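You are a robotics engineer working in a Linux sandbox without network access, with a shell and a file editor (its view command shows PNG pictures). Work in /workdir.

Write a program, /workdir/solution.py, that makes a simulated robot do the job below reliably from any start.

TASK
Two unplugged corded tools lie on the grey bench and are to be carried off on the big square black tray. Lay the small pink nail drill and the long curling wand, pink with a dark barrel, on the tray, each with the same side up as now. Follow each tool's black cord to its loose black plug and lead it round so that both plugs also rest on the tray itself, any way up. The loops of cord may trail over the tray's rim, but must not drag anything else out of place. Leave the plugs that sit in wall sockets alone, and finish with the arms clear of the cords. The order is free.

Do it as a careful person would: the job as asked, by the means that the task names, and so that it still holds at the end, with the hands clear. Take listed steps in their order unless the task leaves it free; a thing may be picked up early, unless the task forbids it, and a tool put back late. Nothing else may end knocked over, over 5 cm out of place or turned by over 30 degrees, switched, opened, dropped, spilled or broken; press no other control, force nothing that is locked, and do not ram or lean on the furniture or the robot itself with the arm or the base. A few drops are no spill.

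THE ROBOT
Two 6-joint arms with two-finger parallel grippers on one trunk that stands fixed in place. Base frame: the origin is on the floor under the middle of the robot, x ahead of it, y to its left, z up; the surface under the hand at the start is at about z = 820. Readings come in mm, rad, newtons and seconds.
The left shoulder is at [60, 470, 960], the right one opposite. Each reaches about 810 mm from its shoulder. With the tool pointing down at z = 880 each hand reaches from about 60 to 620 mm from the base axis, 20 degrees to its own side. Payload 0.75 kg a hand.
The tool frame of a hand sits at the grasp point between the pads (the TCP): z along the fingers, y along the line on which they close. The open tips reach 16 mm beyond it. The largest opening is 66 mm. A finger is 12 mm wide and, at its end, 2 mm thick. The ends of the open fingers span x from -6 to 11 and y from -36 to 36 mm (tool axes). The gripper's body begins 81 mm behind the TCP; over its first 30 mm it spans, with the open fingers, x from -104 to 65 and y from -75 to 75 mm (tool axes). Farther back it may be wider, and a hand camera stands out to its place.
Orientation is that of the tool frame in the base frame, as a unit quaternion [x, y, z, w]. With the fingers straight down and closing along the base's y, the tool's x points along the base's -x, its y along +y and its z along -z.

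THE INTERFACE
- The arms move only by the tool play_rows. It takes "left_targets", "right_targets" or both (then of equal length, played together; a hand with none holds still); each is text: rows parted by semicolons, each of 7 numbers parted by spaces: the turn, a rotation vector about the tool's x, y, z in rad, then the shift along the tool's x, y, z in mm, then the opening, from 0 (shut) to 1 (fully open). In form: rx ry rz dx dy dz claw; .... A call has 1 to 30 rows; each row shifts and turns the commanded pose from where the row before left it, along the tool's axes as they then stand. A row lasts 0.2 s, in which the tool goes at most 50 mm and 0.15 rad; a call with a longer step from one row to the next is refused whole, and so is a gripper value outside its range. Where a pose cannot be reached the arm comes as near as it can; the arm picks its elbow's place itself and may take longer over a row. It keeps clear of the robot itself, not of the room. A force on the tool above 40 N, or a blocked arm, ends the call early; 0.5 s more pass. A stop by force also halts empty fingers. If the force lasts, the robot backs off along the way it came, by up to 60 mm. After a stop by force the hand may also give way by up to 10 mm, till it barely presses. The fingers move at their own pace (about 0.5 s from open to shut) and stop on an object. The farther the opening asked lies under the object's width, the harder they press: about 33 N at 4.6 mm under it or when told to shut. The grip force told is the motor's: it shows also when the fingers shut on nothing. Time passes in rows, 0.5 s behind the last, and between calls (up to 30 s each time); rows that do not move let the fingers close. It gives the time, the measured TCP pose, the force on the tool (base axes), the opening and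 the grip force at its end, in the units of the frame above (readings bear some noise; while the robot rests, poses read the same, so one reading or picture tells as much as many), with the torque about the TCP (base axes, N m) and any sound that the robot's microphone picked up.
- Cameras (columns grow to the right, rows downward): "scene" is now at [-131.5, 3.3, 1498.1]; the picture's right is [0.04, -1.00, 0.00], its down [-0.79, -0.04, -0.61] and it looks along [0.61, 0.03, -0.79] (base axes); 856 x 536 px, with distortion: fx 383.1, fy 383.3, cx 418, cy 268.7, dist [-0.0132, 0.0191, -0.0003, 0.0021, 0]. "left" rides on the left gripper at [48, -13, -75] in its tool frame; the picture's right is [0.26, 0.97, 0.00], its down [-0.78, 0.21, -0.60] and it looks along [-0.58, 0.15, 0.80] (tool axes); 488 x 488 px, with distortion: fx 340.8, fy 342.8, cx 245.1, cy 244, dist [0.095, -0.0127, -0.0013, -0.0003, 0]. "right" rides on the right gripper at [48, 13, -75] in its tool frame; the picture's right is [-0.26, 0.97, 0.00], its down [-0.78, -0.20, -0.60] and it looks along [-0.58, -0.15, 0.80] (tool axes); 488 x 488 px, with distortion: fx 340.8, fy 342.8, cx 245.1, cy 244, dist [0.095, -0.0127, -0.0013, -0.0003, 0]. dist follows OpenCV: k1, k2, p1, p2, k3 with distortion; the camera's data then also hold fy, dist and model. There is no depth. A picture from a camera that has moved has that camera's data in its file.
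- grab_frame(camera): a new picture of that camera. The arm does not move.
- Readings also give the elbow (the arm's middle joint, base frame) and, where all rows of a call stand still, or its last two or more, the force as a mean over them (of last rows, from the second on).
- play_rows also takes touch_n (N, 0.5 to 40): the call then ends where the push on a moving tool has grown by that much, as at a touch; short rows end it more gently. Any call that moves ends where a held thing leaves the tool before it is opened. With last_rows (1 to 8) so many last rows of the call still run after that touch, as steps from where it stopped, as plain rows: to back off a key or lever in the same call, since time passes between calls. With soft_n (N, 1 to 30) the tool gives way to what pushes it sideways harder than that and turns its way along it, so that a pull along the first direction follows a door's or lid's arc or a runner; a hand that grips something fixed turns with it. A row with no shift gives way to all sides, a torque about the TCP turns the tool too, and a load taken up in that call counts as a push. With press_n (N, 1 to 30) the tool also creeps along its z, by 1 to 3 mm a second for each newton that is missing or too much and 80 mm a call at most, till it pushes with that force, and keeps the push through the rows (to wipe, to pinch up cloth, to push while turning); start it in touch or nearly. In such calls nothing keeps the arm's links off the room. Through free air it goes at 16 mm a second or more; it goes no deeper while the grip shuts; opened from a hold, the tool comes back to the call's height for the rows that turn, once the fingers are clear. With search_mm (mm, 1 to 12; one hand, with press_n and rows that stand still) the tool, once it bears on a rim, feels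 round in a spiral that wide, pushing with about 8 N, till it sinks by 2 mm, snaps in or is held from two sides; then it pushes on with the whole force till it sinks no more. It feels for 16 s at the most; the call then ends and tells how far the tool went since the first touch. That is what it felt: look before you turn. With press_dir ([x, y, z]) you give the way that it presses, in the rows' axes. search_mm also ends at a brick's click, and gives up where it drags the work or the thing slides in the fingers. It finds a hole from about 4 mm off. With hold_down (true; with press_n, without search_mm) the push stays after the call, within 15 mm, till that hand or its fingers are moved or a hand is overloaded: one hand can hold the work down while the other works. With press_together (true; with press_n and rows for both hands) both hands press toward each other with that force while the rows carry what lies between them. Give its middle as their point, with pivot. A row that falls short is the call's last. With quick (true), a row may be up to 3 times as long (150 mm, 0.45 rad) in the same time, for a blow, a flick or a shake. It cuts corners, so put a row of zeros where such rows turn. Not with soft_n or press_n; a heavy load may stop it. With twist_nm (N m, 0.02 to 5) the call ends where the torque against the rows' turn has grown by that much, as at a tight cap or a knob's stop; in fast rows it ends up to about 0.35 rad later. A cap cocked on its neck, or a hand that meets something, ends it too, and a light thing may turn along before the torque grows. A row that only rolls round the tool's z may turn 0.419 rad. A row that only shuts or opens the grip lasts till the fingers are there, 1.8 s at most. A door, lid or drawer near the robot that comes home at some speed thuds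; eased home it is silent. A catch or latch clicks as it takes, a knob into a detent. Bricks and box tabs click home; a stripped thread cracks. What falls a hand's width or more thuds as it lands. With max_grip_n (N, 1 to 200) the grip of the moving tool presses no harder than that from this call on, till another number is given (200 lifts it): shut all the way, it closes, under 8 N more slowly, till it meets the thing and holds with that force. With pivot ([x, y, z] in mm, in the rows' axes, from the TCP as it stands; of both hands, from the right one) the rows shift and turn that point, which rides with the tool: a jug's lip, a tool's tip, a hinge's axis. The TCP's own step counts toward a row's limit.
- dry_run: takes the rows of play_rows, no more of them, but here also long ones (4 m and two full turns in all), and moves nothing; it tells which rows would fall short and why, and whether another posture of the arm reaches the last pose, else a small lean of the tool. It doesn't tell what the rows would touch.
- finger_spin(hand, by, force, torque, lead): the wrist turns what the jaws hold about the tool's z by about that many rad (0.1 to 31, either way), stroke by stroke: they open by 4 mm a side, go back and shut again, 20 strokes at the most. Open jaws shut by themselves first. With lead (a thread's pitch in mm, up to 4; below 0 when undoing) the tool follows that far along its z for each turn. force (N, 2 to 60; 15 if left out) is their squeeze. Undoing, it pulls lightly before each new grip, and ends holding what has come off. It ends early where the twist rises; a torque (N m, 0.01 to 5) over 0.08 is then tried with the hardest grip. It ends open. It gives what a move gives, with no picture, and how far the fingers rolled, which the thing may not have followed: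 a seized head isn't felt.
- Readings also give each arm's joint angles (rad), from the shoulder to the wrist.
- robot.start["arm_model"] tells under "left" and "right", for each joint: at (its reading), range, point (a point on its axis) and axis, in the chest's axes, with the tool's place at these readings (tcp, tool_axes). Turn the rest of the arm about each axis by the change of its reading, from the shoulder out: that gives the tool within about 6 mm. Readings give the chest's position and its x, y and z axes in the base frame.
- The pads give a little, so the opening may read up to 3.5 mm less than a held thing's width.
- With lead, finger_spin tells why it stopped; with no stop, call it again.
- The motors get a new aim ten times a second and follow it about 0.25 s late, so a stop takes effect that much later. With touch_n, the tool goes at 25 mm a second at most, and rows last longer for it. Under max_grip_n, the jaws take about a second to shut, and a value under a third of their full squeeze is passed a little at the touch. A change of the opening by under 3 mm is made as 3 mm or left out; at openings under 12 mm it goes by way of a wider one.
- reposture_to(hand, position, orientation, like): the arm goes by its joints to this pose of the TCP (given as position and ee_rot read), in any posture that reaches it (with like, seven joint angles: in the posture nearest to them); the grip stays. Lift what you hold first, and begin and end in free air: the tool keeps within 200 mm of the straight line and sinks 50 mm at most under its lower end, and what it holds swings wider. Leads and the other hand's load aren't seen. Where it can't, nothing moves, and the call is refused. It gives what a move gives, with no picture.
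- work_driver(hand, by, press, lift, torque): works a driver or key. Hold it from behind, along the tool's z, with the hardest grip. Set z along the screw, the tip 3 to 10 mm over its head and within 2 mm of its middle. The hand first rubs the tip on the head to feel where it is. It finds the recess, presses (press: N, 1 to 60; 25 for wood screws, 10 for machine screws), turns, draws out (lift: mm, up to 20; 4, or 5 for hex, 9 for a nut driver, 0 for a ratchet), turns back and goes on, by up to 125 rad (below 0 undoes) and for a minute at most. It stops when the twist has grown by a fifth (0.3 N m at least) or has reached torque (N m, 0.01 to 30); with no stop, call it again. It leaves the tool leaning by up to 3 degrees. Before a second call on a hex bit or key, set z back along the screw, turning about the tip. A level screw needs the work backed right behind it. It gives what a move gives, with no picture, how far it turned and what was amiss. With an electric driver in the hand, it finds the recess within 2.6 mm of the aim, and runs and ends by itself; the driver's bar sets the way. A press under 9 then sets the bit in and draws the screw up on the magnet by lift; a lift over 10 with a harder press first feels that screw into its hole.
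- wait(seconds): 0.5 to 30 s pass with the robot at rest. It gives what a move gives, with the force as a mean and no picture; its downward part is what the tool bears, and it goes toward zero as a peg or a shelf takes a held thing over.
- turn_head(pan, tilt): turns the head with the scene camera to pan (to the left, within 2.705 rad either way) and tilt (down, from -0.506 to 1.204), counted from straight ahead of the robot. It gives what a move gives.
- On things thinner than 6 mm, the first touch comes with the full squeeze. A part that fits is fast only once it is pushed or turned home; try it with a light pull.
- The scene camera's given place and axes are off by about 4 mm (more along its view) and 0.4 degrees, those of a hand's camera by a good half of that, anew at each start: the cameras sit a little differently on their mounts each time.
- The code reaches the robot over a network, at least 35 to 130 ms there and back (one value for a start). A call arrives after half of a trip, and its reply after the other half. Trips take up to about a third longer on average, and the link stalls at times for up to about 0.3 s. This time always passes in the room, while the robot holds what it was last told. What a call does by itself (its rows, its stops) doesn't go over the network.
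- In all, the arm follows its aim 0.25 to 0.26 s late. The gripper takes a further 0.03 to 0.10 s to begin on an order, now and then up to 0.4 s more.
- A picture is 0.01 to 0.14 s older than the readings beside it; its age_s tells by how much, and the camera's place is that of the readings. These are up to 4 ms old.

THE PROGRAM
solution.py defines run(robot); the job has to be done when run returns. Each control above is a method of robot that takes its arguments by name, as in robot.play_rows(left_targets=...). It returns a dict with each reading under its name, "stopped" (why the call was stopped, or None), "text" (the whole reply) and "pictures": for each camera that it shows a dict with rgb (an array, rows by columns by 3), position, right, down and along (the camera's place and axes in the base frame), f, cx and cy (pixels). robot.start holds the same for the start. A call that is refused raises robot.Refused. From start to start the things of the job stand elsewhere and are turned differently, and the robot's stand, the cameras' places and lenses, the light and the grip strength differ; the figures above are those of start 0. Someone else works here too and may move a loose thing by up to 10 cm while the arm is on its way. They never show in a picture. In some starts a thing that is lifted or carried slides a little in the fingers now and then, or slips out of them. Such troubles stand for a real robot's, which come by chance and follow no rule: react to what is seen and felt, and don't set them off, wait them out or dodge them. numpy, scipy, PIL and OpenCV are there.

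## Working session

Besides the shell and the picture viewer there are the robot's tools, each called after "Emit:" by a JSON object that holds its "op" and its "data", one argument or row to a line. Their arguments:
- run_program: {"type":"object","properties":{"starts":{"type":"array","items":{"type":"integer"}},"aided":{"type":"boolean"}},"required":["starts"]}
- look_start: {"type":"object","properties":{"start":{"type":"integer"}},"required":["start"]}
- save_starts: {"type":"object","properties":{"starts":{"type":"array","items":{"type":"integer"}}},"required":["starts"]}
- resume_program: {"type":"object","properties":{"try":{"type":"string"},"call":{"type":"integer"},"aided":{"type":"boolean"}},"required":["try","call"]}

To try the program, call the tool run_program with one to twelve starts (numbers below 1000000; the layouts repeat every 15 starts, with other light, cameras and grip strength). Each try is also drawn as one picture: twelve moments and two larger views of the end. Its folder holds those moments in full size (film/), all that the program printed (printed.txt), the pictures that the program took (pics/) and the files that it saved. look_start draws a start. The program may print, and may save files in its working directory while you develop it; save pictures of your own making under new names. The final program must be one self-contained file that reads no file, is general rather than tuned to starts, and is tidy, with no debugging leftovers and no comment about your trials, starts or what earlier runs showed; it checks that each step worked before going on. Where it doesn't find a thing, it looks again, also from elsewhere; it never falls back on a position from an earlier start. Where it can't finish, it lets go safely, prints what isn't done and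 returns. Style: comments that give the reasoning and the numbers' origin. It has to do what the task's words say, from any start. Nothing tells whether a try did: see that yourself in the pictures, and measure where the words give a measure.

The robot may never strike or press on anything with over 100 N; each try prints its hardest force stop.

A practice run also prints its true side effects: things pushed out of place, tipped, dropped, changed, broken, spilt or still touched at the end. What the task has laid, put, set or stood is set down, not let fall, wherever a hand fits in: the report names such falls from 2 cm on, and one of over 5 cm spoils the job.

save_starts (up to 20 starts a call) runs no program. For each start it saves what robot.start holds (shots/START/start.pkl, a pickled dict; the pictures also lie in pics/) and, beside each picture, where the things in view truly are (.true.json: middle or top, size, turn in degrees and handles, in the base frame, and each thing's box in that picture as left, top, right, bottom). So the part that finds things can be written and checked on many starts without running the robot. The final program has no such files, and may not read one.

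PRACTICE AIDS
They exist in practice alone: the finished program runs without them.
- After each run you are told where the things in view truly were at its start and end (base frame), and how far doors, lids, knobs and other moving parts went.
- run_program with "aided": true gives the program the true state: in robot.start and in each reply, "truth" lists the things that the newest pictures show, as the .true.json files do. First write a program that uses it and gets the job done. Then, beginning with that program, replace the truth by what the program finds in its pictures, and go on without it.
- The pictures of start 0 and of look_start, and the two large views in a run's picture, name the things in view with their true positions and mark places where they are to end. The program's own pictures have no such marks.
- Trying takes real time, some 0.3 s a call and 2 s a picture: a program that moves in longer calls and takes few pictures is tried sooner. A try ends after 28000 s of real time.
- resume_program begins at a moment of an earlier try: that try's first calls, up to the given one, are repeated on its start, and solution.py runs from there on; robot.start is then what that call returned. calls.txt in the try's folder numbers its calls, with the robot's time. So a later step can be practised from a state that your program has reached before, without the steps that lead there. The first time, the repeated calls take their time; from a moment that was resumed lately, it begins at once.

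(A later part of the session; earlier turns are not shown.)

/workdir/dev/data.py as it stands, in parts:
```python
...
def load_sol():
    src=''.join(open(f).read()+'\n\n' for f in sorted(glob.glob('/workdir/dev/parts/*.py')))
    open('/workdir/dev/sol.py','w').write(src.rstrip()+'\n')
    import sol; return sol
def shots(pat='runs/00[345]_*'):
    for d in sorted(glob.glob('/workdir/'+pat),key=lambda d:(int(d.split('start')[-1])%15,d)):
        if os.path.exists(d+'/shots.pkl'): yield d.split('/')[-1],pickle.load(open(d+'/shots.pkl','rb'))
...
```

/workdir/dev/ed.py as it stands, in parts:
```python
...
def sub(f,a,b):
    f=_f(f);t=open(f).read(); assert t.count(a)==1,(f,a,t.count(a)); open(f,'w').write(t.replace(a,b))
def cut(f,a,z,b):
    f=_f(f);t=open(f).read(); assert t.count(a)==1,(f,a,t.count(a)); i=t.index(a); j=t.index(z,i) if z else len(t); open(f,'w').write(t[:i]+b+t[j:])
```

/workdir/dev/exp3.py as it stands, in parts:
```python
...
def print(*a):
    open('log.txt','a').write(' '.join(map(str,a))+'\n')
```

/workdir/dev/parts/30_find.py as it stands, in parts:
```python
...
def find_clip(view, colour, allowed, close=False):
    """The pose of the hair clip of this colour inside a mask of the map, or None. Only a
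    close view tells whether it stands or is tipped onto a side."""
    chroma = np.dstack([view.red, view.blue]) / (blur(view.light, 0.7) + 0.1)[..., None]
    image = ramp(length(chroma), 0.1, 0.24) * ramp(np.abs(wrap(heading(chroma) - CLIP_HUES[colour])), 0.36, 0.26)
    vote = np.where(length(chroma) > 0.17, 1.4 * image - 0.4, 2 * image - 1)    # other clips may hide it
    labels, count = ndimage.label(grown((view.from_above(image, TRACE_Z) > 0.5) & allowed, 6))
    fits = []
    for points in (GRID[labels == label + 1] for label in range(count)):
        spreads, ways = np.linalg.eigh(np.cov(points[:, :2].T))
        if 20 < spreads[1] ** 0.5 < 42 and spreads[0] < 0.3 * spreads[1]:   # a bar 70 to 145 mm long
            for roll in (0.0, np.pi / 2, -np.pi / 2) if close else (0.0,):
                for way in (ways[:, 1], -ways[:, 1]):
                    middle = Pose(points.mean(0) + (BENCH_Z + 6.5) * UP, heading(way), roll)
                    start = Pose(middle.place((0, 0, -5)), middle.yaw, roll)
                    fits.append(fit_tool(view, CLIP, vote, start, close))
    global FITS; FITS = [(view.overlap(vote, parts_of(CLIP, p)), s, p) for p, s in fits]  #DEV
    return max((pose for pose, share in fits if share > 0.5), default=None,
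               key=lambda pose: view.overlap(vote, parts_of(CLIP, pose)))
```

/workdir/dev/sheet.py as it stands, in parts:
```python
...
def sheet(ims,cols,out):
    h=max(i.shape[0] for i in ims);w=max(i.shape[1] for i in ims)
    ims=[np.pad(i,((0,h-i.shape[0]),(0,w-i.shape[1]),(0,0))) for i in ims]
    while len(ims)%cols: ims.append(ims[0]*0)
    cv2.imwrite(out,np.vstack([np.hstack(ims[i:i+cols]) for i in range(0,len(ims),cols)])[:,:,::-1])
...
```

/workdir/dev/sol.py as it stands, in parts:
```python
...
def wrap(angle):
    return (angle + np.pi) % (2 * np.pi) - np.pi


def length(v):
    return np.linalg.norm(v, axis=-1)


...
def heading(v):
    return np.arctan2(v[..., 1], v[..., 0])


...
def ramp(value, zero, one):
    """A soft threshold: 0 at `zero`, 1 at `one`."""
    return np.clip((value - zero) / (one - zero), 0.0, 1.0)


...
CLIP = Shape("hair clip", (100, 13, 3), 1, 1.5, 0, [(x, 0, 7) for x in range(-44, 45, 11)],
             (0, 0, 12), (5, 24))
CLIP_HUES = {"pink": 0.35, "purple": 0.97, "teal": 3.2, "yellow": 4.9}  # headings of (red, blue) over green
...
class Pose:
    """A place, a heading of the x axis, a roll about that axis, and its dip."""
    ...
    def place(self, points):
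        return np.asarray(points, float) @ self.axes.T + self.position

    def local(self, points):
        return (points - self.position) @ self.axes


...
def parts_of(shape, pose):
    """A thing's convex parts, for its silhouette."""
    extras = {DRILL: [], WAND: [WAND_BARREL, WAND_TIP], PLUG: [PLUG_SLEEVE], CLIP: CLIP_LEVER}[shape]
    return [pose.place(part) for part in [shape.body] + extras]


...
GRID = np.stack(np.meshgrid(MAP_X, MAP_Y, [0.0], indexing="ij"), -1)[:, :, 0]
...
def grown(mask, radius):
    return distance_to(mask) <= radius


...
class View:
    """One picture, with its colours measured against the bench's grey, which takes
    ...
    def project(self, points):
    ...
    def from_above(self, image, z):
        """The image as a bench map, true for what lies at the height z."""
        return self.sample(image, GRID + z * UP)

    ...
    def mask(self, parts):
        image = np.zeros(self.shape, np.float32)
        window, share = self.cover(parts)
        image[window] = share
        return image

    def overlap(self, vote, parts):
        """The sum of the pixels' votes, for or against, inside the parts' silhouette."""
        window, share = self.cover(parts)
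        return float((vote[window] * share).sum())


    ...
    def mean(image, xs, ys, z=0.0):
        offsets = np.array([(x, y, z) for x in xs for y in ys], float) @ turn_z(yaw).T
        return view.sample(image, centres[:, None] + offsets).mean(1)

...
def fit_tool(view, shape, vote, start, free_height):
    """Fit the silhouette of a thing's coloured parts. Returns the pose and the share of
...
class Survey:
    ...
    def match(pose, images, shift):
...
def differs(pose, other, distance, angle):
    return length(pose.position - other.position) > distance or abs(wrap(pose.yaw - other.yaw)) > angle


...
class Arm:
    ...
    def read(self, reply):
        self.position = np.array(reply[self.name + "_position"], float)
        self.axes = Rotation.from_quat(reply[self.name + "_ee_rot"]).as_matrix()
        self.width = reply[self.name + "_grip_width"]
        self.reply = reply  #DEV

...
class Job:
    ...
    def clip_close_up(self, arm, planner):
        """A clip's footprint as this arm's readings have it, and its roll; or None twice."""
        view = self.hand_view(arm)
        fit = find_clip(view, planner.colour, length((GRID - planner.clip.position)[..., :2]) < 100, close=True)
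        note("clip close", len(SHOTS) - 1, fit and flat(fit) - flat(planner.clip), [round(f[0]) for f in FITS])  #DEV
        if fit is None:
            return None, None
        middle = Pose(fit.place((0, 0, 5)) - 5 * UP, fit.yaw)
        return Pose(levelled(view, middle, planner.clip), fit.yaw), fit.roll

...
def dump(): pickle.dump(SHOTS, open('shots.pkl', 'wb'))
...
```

```bash
cd /workdir/dev && cat data.py sheet.py ed.py | head -80; cat > t41.py <<'E'
from data import *
import cv2,sys,time
from sheet import sheet
m=load_sol();ims=[]
from_=int(sys.argv[1]) if len(sys.argv)>1 else 0
def close(view,colour,expected):
    chroma=np.dstack([view.red,view.blue])
    depth=m.length(chroma)*m.ramp(np.abs(m.wrap(m.heading(chroma)-m.CLIP_HUES[colour])),.5,.36)
    image=m.ramp(depth*(1+2*m.ramp(view.light,.9,1.2)),.12,.22)
    vote=np.where((m.length(chroma)>.2)|(view.dark>.5),1.4*image-.4,2*image-1)
    allowed=m.length((m.GRID-expected.position)[...,:2])<100
    labels,count=m.ndimage.label(m.grown((view.from_above(image,m.TRACE_Z)>.5)&allowed,6))
    if not count: return image,[]
    points=m.GRID[labels==np.bincount(labels.ravel())[1:].argmax()+1]
    spreads,ways=np.linalg.eigh(np.cov(points[:,:2].T))
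    fits=[]
    for roll in (0.,np.pi/2,-np.pi/2):
        for way in (ways[:,1],-ways[:,1]):
            middle=m.Pose(points.mean(0)+(m.BENCH_Z+6.5)*m.UP,m.heading(way),roll)
            start=m.Pose(middle.place((0,0,-5)),middle.yaw,roll)
            p,s=m.fit_tool(view,m.CLIP,vote,start,True)
            fits.append((view.overlap(vote,m.parts_of(m.CLIP,p)),s,p))
    return image,fits
for n,c in enumerate(pickle.load(open('clips.pkl','rb'))):
    v=m.View(c['pic'],np.zeros((1,3)),c['grey'])
    e=m.Pose((*c['exp'][:2],821.5),np.radians(c['exp'][2]))
    image,fits=close(v,c['col'],e)
    if not fits: print(n,c['d'],c['i'],'none');continue
    b=max(fits,key=lambda f:f[0]);top=b[0];p=b[2]
    print(n,c['d'][:3]+c['d'][9:],c['i'],c['col'][:2],'%5d'%top,' '.join('%3d'%(100*f[0]/top) for f in fits),'sh %.2f'%b[1],e.local(p.position).round().astype(int),int(np.degrees(m.wrap(p.yaw-e.yaw))),'TIP' if p.roll else '')
    im=c['pic']['rgb'].copy()
    for part in m.parts_of(m.CLIP,p): cv2.polylines(im,[cv2.convexHull(v.project(part).astype(np.float32)).astype(np.int32)],True,(255,255,0),1)
    ims.append((im,(image*255).astype('u1'),v.project(p.position)))
pickle.dump(ims,open('t41.pkl','wb'))
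E
python t41.py
```

```text
import pickle,glob,numpy as np,os,sys,types
def load_sol():
    src=''.join(open(f).read()+'\n\n' for f in sorted(glob.glob('/workdir/dev/parts/*.py')))
    open('/workdir/dev/sol.py','w').write(src.rstrip()+'\n')
    import sol; return sol
def shots(pat='runs/00[345]_*'):
    for d in sorted(glob.glob('/workdir/'+pat),key=lambda d:(int(d.split('start')[-1])%15,d)):
        if os.path.exists(d+'/shots.pkl'): yield d.split('/')[-1],pickle.load(open(d+'/shots.pkl','rb'))
def tr(s): return {t['name']:t for t in s['truth']}
import pickle,cv2,numpy as np,sys
def sheet(ims,cols,out):
    h=max(i.shape[0] for i in ims);w=max(i.shape[1] for i in ims)
    ims=[np.pad(i,((0,h-i.shape[0]),(0,w-i.shape[1]),(0,0))) for i in ims]
    while len(ims)%cols: ims.append(ims[0]*0)
    cv2.imwrite(out,np.vstack([np.hstack(ims[i:i+cols]) for i in range(0,len(ims),cols)])[:,:,::-1])
if __name__=='__main__':
    S=pickle.load(open(sys.argv[1],'rb'))
    for side in('left','right'):
        sheet([s['pic']['rgb'] for s in S if s['cam']==side],4,f'view/{side}.png')
    sheet([cv2.resize(s['pic']['rgb'],None,fx=2,fy=2,interpolation=cv2.INTER_CUBIC) for s in S if s['cam']=='scene'][:1],1,'view/scene.png')
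import glob
def _f(f): return glob.glob('/workdir/dev/parts/%s*.py'%f)[0]
def sub(f,a,b):
    f=_f(f);t=open(f).read(); assert t.count(a)==1,(f,a,t.count(a)); open(f,'w').write(t.replace(a,b))
def cut(f,a,z,b):
    f=_f(f);t=open(f).read(); assert t.count(a)==1,(f,a,t.count(a)); i=t.index(a); j=t.index(z,i) if z else len(t); open(f,'w').write(t[:i]+b+t[j:])
0 022169 3 te  5259  97 100  51  52  52  54 sh 0.99 [15 -6  2] -2 
1 022169 4 te  7259  97 100  61  59  61  61 sh 0.98 [11 -7  0] 0 
2 022169 6 ye  2976  86 100  55  54  52  56 sh 0.94 [10 -9 -5] -2 
3 022169 7 ye  5374  85 100  54  49  53  52 sh 0.95 [ 7 -9 -2] -2 
4 022169 25 te  5079  93 100  44  50  37  51 sh 0.99 [13 -8  3] -1 
5 022169 26 te  8163  98 100  64  60  63  62 sh 0.99 [ 9 -8  0] 0 
6 022169 29 ye  4441  93 100  38  51  37  53 sh 0.99 [ 14 -10   6] 1 
7 022169 30 ye  8965  95 100  56  59  56  59 sh 0.99 [11 -9  2] 2 
8 022169 32 ye  4373  92 100  38  51  37  50 sh 1.00 [ 12 -10   5] 0 
9 022169 33 ye  9062  95 100  55  60  56  60 sh 0.99 [  8 -10   2] 1 
10 028199 3 te  4930  96 100  65  61  63  63 sh 0.98 [-9 10  3] 0 
11 028199 4 te  7647  97 100  62  60  62  61 sh 0.98 [-10  10  -2] 0 
12 028199 6 ye  2814  88 100  50  47  47  51 sh 0.95 [-1  7 -4] -2 
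13 028199 7 ye  4903  86 100  54  48  53  52 sh 0.94 [-6  7 -4] -2 
14 028199 25 te  4556  89 100  42  56  44  58 sh 0.99 [-2  6  2] 0 
15 028199 26 te  9648  90 100  51  58  51  56 sh 0.99 [-6  8  0] 0 
16 028199 28 te  4276  89 100  42  55  42  56 sh 0.99 [-3  5  4] -2 
17 028199 29 te  8673  87 100  38  57  39  57 sh 0.98 [-6  6  2] -1 
18 028199 31 ye  4262  90 100  40  54  41  55 sh 0.99 [-2  5  3] 0 
19 028199 32 ye  9878  87 100  53  63  52  60 sh 0.99 [-6  8  0] 0 
20 022161 3 te  5187  92 100  40  51  37  54 sh 0.99 [-2 -2  4] 1 
21 022161 4 te  9190  97 100  57  59  57  59 sh 0.99 [-3 -4  2] 1 
22 022161 6 ye  5504  92 100  38  52  37  54 sh 0.99 [-3 -5  8] 1 
23 022161 7 ye  9234  95 100  55  59  55  59 sh 0.99 [-4 -6  4] 1 
24 022161 25 te  3280  90 100  52  47  48  52 sh 0.95 [ 5 -5 -2] 2 
25 022161 26 te  6597  89 100  53  48  50  51 sh 0.95 [ 2 -5 -1] 2 
26 028206 3 te  4847  90 100  45  58  44  60 sh 0.99 [ 1 14  0] 2 
27 028206 4 te  9025  94 100  55  60  55  60 sh 0.98 [ 0 12 -1] 2 
28 028206 6 ye  5003  90 100  44  61  45  61 sh 0.99 [ 2 13  1] 1 
29 028206 7 ye  8928  96 100  56  61  56  60 sh 0.98 [ 0 11  0] 2 
30 028206 25 te  3507  90 100  48  45  44  49 sh 0.97 [ 6  8 -5] 1 
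31 028206 26 te  6581  86 100  53  46  51  52 sh 0.94 [ 3  8 -4] 1 
32 022163 3 pi  3303  90 100  60  60  58  61 sh 0.94 [ 12 -19   1] -3 
33 022163 4 pi  6248  91 100  57  52  56  53 sh 0.96 [ 16 -20   2] -4 
34 022163 6 pu  3829  94 100  64  56  58  61 sh 0.90 [ 11 -21  -2] -3 
35 022163 7 pu  8950  98 100  62  70  58  70 sh 0.93 [ 15 -23  -1] -4 
36 022163 34 pi  3749  89 100  58  58  57  59 sh 0.96 [ 11 -15   4] -2 
37 022163 35 pi  7203  89 100  56  51  53  54 sh 0.98 [ 14 -17   2] -3 
38 028208 3 pi  4562  98 100  61  53  60  53 sh 0.99 [-9 -4  4] -3 
39 028208 4 pi  8452  96 100  66  59  64  60 sh 0.98 [-3 -3  3] -4 
40 028208 6 pu  3486  95 100  55  48  52  54 sh 0.95 [-2 -1  0] -3 
41 028208 7 pu  7779  95 100  58  49  54  55 sh 0.95 [ 2 -4  1] -3 
42 028208 25 pi  3232  95 100  49  41  46  47 sh 0.89 [3 5 2] -1 
43 028208 26 pi  7531  89 100  57  49  55  53 sh 0.90 [5 1 0] -2 
44 028208 28 pi  2014  56  61  49  79  22 100 sh 0.89 [ 2  0 14] -3 TIP
45 028208 29 pi  5078  54  58  48  76  22 100 sh 0.90 [ 4 -3 12] -3 TIP
46 029208 3 pi  4064  91 100  40  50  39  54 sh 0.92 [-4 -1  0] -2 
47 029208 4 pi  4392  97 100  55  54  55  54 sh 0.90 [-3  0  3] -2 
48 029208 5 pi  7160  97 100  63  57  63  58 sh 0.86 [2 0 1] -3 
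49 029208 7 pi  4414  92 100  43  53  39  55 sh 0.98 [-5 -1  2] 0 
50 029208 8 pi  5157  93 100  53  56  52  57 sh 0.99 [-2  0  0] 0 
51 029208 9 pi  9254  97 100  59  65  60  64 sh 0.99 [ 2 -2  0] -1 
52 029208 12 pi  4541  93 100  40  48  38  50 sh 0.99 [-8 -7  2] -3 
53 029208 14 pu  2487  79  72  41 100  55  89 sh 0.97 [-8 -2  8] 5 TIP
54 029208 16 ye  3963  91 100  53  53  56  52 sh 0.94 [ 1 -5  4] -5 
55 029208 17 ye  4024  94 100  46  43  45  46 sh 0.99 [ 3 -5  8] -5 
56 029208 18 ye  6417  89 100  45  46  54  43 sh 0.90 [ 5 -6  6] -5 
57 029208 21 pu  2719  42  53  34 100  45  81 sh 0.94 [ 0  4 14] 6 TIP
58 029208 22 pu  3325  78  82  54 100  61  88 sh 0.98 [-9 -1 16] 6 TIP
59 029208 23 pu  5980  70  66  36 100  55  92 sh 0.96 [-2  0 10] 5 TIP
60 029208 26 pu  3146  75  75  29 100  49  90 sh 0.97 [-12   6  11] 4 TIP
61 029208 27 pu  3398  77  81  52 100  57  87 sh 0.96 [-13   6  15] 5 TIP
62 029208 28 pu  5530  77  78  64 100  71  85 sh 0.92 [-11   4  12] 4 TIP
63 029208 31 pu  3522  99 100  49  97  59  91 sh 0.81 [-11  -3   0] 1 
64 029208 32 pu  3667 100  99  77  93  80  88 sh 0.81 [-11  -3   8] -176 
65 029208 33 pu  6721  96 100  79  98  83  84 sh 0.80 [-29  -8  10] 1 
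66 029208 35 ye  4776 100  92  52  57  52  55 sh 0.99 [ 4 -6  2] -3 
67 029208 36 ye  3883 100  91  52  57  51  55 sh 0.99 [ 4 -5  4] -2 
68 029208 37 ye  8489 100  89  44  52  43  50 sh 0.99 [ 7 -2  6] -3 
69 029208 40 ye  4235  93 100  53  49  51  53 sh 0.97 [ 1 -4  5] -3 
```

```bash
cd /workdir/dev && cat > t42.py <<'E'
import pickle,sys,cv2,numpy as np
from sheet import sheet
I=pickle.load(open('t41.pkl','rb'));ims=[]
for n in map(int,sys.argv[1:]):
    im,a,c=I[n]
    ims+=[cv2.resize(x,(330,330)) for x in (im,np.dstack([a]*3))]
sheet(ims,4,'../view/a.png')
E
python t42.py 45 58 63 65 66 35
```

```text
(no output)
```

View /workdir/view/a.png

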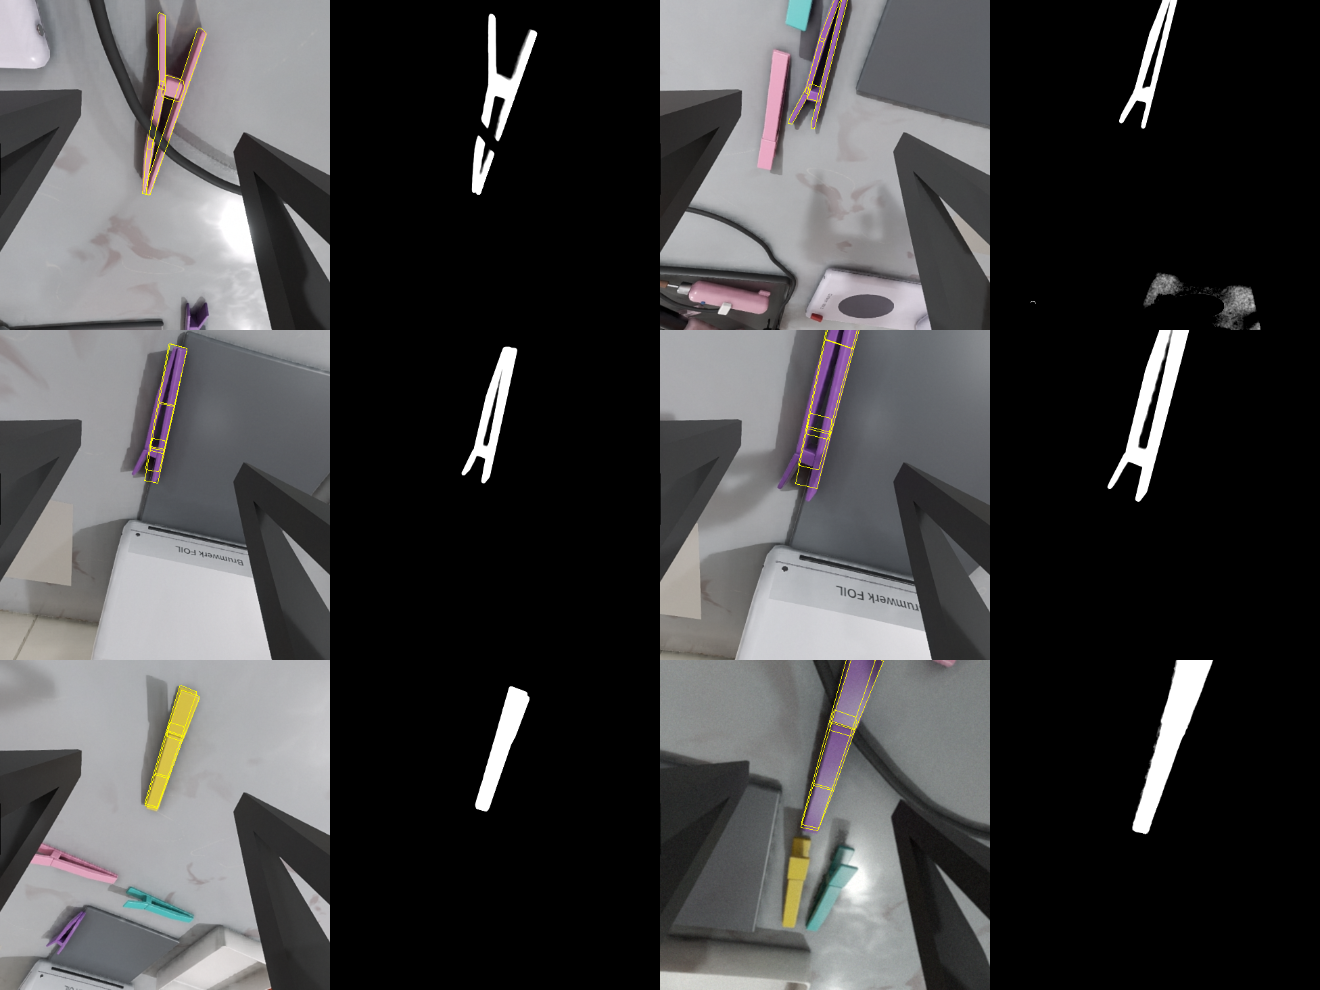

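```bash
cd /workdir/dev && ls ../shots | wc -l && ls ../shots/0 ../shots/0/pics && python -c "
import json,glob
t=json.load(open(glob.glob('../shots/0/pics/*scene*true.json')[0]));print([x for x in (t if isinstance(t,list) else t['things']) if 'clip' in x['name']][:2])"; cat t38.py
```

```text
75
../shots/0:
pics
start.pkl

../shots/0/pics:
000_left.json
000_left.png
000_left.true.json
000_right.json
000_right.png
000_right.true.json
000_scene.json
000_scene.png
000_scene.true.json
[{'name': 'sectioning clip lever', 'centre': [480.0, 447.0, 832.0], 'handles': [[478.0, 403.0, 841.0]], 'moves': 'turns', 'axis': [1.0, -0.05, 0.0], 'pivot': [479.0, 425.0, 831.0], 'now': -0.0, 'shut_open': [0.0, 30.0], 'box': [224, 227, 263, 232]}, {'name': 'sectioning clip', 'centre': [480.0, 447.0, 821.0], 'size': [100.0, 13.0, 3.0], 'yaw': -93.0, 'tilt': 0, 'foot_top_z': [820.0, 823.0], 'box': [224, 232, 264, 236]}]
from data import *
import cv2,time
m=load_sol()
middle = (m.GRID[..., 0] > 260) & (m.GRID[..., 0] < 700) & (np.abs(m.GRID[..., 1]) < 540)
pts=m.GRID[middle][::13] + m.BENCH_Z * m.UP
free=(m.GRID[..., 0] > 260) & (m.GRID[..., 0] < 700)&(m.GRID[...,1]>150)
def show(v,col,al,fh):
    p=m.find_clip(v,col,al,fh)
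    if p is None: return '%s -'%col[:2]
    F=[f for f in m.FITS if m.length(f[2].position-p.position)<40]
    u=max(f[0] for f in F if f[2].roll==0);s=max(f[0] for f in F if f[2].roll)
    return '%s %d,%d,%d r%d %.2f'%(col[:2],*p.position[:2],np.degrees(p.yaw),np.degrees(p.roll),s/u)
for pat in sys.argv[1:]:
 for d,S in shots('runs/'+pat):
    V=[i for i,s in enumerate(S) if s['tag']=='survey' and 'tools' in s]
    if not V: continue
    for i in V if '208' in d else V[-1:]:
        s=S[i];v=m.View(s['pic'],pts);t=time.time()
        cov=np.max([v.mask(m.parts_of(sh,m.Pose(s['tools'][sh.name][:3],s['tools'][sh.name][3]))) for sh in(m.WAND,m.DRILL)],0)
        al=free&~m.grown(v.from_above(cov,m.TRACE_Z)>.5,16)
        print(d[:3],d[9:],i,' | '.join(show(v,c,al,False) for c in m.CLIP_HUES),[(*x['centre'][:2],x['tilt']) for x in s.get('truth') or [] if x['name']=='sectioning clip' and x['tilt']>10] or '')
    if '208' in d or '199' in d:
        grey=[s['grey'] for s in S if s['cam']=='left' and 'grey' in s][0]
        for i,s in enumerate(S):
            if s['cam']=='left' and s['tag']=='' and i>2:
                v=m.View(s['pic'],np.zeros((1,3)),grey);print('  hand',i,' | '.join(show(v,c,m.length((m.GRID-v.eye)[...,:2])<200,True) for c in m.CLIP_HUES))
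```

```bash
cd /workdir/dev && cp -r parts parts_bak16 && cat > t43.py <<'E'
# head-view clip finder, old against new, on saved starts and on the surveys of the runs with clips moved
from data import *
import json,importlib
m=load_sol()
exec(open('parts_bak16/30_find.py').read().split('def find_clip')[1].join(['def find_clip_old','']),m.__dict__)
middle = (m.GRID[..., 0] > 260) & (m.GRID[..., 0] < 700) & (np.abs(m.GRID[..., 1]) < 540)
E={0:[],1:[]};miss={0:[],1:[]}
def go(name,pic,T,tools):
    v=m.View(pic,m.GRID[middle][::13]+m.BENCH_Z*m.UP)
    cov=np.max([v.mask(m.parts_of(sh,p)) for sh,p in tools],0)
    free=middle.any(1,keepdims=True)&~m.grown(v.from_above(cov,m.TRACE_Z)>.5,16)
    for c in m.CLIP_HUES:
        P=[f(v,c,free) for f in(m.find_clip_old,m.find_clip)]
        for k,p in enumerate(P):
            if p is None: miss[k].append((name,c));continue
            if T:
                t=min(T,key=lambda t:np.hypot(*(t['centre'][:2]-p.position[:2])))
                e=[*(p.position[:2]-t['centre'][:2]),np.degrees(m.wrap(p.yaw-np.radians(t['yaw'])))]
                if np.abs(e).max()>20: print('bad',k,name,c,np.round(e))
                else: E[k].append(e)
        if not T and P[0] and P[1] and m.differs(*P,5,.08): print('differ',name,c,(P[1].position-P[0].position).round(),round(m.wrap(P[1].yaw-P[0].yaw),2))
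for d in sorted(glob.glob('../shots/*')):
    s=pickle.load(open(d+'/start.pkl','rb'));t=json.load(open(d+'/pics/000_scene.true.json'));t=t if isinstance(t,list) else t['things']
    T=[x for x in t if x['name']=='sectioning clip']
    if len(T)<4: continue
    v=m.View(s['pictures']['scene'],m.GRID[middle][::13]+m.BENCH_Z*m.UP)
    break
for d,S in shots('runs/02[0-9]*'):
    V=[s for s in S if s['tag']=='survey' and 'tools' in s]
    for i,s in enumerate(V):
        if i and int(d.split('start')[1])%15 not in(4,11,13): continue
        go((d,i),s['pic'],[x for x in s.get('truth') or [] if x['name']=='sectioning clip'],[(sh,m.Pose(s['tools'][sh.name][:3],s['tools'][sh.name][3])) for sh in(m.WAND,m.DRILL)])
for k in E: print(k,len(E[k]),np.mean(E[k],0).round(1),np.std(E[k],0).round(1),miss[k])
E
cat > e1.py <<'E'
from ed import *
cut('30','    chroma = np.dstack([view.red, view.blue]) / (','    labels, count','''    chroma = np.dstack([view.red, view.blue])
    # The clips' colours are 0.3 to 0.6 deep, but a third of that where a lamp glares on them.
    depth = length(chroma) * (1 + 2 * close * ramp(view.light, 0.9, 1.2))
    image = ramp(depth * ramp(np.abs(wrap(heading(chroma) - CLIP_HUES[colour])), 0.42, 0.26), 0.11, 0.21)
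    vote = np.where(depth > 0.2, 1.4 * image - 0.4, 2 * image - 1)      # other clips may hide it
''')
cut('30','    global FITS',None,'''    # A standing clip fits the tipped outline 0.7 times as well as its own at best; the
    # thin strips of a tipped one are harder to match.
    return max((pose for pose, share in fits if share > 0.5), default=None,
               key=lambda pose: view.overlap(vote, parts_of(CLIP, pose)) * (1.0 if pose.roll else 0.85))
''')
sub('90',', [round(f[0]) for f in FITS])',')')
E
python e1.py && time python t43.py
```

```text
bad 0 ('020_start49', 0) yellow [31.  7.  9.]
bad 1 ('020_start49', 0) yellow [30.  7.  8.]
bad 0 ('022_start169', 0) yellow [41. 10.  9.]
bad 1 ('022_start169', 0) yellow [40. 11.  8.]
bad 0 ('022_start169', 1) yellow [  8. 119.   8.]
bad 1 ('022_start169', 1) yellow [  9. 121.   9.]
bad 0 ('022_start172', 0) yellow [42.  8.  8.]
bad 1 ('022_start172', 0) yellow [42.  8.  8.]
bad 0 ('023_start172', 0) yellow [42.  8.  7.]
bad 1 ('023_start172', 0) yellow [42.  9.  8.]
bad 0 ('021_start11', 0) yellow [31.  0.  9.]
bad 1 ('021_start11', 0) yellow [31.  1.  9.]
bad 0 ('022_start161', 0) yellow [36. -2.  8.]
bad 1 ('022_start161', 0) yellow [35. -1.  8.]
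bad 0 ('022_start161', 1) yellow [ 56. -37.   8.]
bad 1 ('022_start161', 1) yellow [ 55. -37.   8.]
bad 0 ('022_start161', 2) yellow [ 52. -10.   9.]
bad 1 ('022_start161', 2) yellow [ 52. -11.   7.]
bad 0 ('022_start161', 3) yellow [ 53. -10.   9.]
bad 1 ('022_start161', 3) yellow [ 52. -11.   8.]
bad 0 ('022_start161', 4) yellow [ 52. -10.   9.]
bad 1 ('022_start161', 4) yellow [ 52. -11.   7.]
bad 0 ('021_start13', 0) teal [  0. 105.   1.]
bad 1 ('021_start13', 0) teal [ -0. 106.   1.]
bad 0 ('021_start13', 0) yellow [  5. 106.   7.]
bad 1 ('021_start13', 0) yellow [  5. 107.   7.]
bad 0 ('022_start163', 0) purple [24. 21.  2.]
bad 1 ('022_start163', 0) purple [24. 22.  2.]
bad 0 ('022_start163', 0) teal [ -6. 131.  -1.]
bad 1 ('022_start163', 0) teal [ -6. 132.  -1.]
bad 0 ('022_start163', 0) yellow [ 26. 133.   6.]
bad 1 ('022_start163', 0) yellow [ 26. 134.   7.]
bad 0 ('022_start163', 1) pink [21. 18.  0.]
bad 1 ('022_start163', 1) pink [21. 18.  0.]
bad 0 ('022_start163', 1) purple [22. 20.  2.]
bad 1 ('022_start163', 1) purple [24. 22.  1.]
bad 0 ('022_start163', 1) teal [ -7. 131.  -1.]
bad 1 ('022_start163', 1) teal [ -6. 132.  -1.]
bad 0 ('022_start163', 1) yellow [ 26. 133.   7.]
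bad 1 ('022_start163', 1) yellow [ 26. 135.   7.]
bad 0 ('022_start163', 2) pink [21. 18.  0.]
bad 1 ('022_start163', 2) pink [21. 19. -0.]
bad 0 ('022_start163', 2) purple [24. 21.  1.]
bad 1 ('022_start163', 2) purple [25. 22. -1.]
bad 0 ('022_start163', 2) teal [ 6. 95. -2.]
bad 1 ('022_start163', 2) teal [ 6. 95. -2.]
bad 0 ('022_start163', 2) yellow [ 37. 119.   7.]
bad 1 ('022_start163', 2) yellow [ 36. 119.   6.]
bad 0 ('022_start163', 3) pink [21. 18.  0.]
bad 1 ('022_start163', 3) pink [22. 19.  0.]
bad 0 ('022_start163', 3) purple [25. 20. -1.]
bad 1 ('022_start163', 3) purple [25. 21. -0.]
bad 0 ('022_start163', 3) teal [ 6. 95. -1.]
bad 1 ('022_start163', 3) teal [ 6. 96. -2.]
bad 0 ('022_start163', 3) yellow [ 37. 120.   7.]
bad 1 ('022_start163', 3) yellow [ 37. 119.   6.]
bad 0 ('022_start163', 4) pink [21. 18.  0.]
bad 1 ('022_start163', 4) pink [21. 18. -0.]
bad 0 ('022_start163', 4) purple [25. 21. -1.]
bad 1 ('022_start163', 4) purple [25. 21. -1.]
bad 0 ('022_start163', 4) teal [ 6. 95. -1.]
bad 1 ('022_start163', 4) teal [ 6. 95. -1.]
bad 0 ('022_start163', 4) yellow [ 37. 119.   7.]
bad 1 ('022_start163', 4) yellow [ 36. 119.   6.]
bad 0 ('022_start163', 5) pink [21. 18. -0.]
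bad 1 ('022_start163', 5) pink [21. 18. -0.]
bad 0 ('022_start163', 5) purple [25. 20.  0.]
bad 1 ('022_start163', 5) purple [25. 21. -0.]
bad 0 ('022_start163', 5) teal [ 6. 95. -1.]
bad 1 ('022_start163', 5) teal [ 6. 95. -1.]
bad 0 ('022_start163', 5) yellow [ 37. 119.   7.]
bad 1 ('022_start163', 5) yellow [ 37. 119.   6.]
bad 0 ('022_start163', 6) pink [21. 18.  0.]
bad 1 ('022_start163', 6) pink [21. 18.  0.]
bad 0 ('022_start163', 6) purple [25. 20. -0.]
bad 1 ('022_start163', 6) purple [25. 21. -0.]
bad 0 ('022_start163', 6) teal [ 6. 95. -1.]
bad 1 ('022_start163', 6) teal [ 6. 96. -1.]
bad 0 ('022_start163', 6) yellow [ 37. 119.   7.]
bad 1 ('022_start163', 6) yellow [ 37. 119.   5.]
bad 0 ('022_start163', 7) pink [21. 18.  0.]
bad 1 ('022_start163', 7) pink [21. 18.  0.]
bad 0 ('022_start163', 7) purple [25. 21. -1.]
bad 1 ('022_start163', 7) purple [24. 22.  0.]
bad 0 ('022_start163', 7) teal [22. 24. -0.]
bad 1 ('022_start163', 7) teal [22. 24. -1.]
bad 0 ('022_start163', 7) yellow [53. 48.  8.]
bad 1 ('022_start163', 7) yellow [52. 48.  7.]
bad 0 ('022_start163', 8) pink [20. 18. -0.]
bad 1 ('022_start163', 8) pink [21. 19.  0.]
bad 0 ('022_start163', 8) purple [24. 21. -3.]
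bad 1 ('022_start163', 8) purple [25. 21. -1.]
bad 0 ('022_start163', 8) yellow [25. 27.  3.]
bad 1 ('022_start163', 8) yellow [25. 27.  2.]
bad 0 ('022_start163', 9) pink [21. 18.  0.]
bad 1 ('022_start163', 9) pink [21. 19. -1.]
bad 0 ('022_start163', 9) purple [24. 21.  0.]
bad 1 ('022_start163', 9) purple [25. 21. -2.]
bad 0 ('022_start163', 9) yellow [25. 27.  3.]
bad 1 ('022_start163', 9) yellow [24. 27.  3.]
bad 0 ('022_start163', 10) pink [ -0. -30.  -1.]
bad 1 ('022_start163', 10) pink [ -0. -30.  -1.]
bad 0 ('022_start163', 10) purple [24. 21.  2.]
bad 1 ('022_start163', 10) purple [24. 22.  1.]
bad 0 ('022_start163', 10) yellow [25. 27.  3.]
bad 1 ('022_start163', 10) yellow [25. 27.  1.]
0 107 [5.2 3.8 0.6] [5.  4.5 2. ] []
1 107 [5.4 4.1 0.5] [5.  4.5 2.3] []
real	1m8.245s
user	0m57.825s
sys	0m7.132s
```

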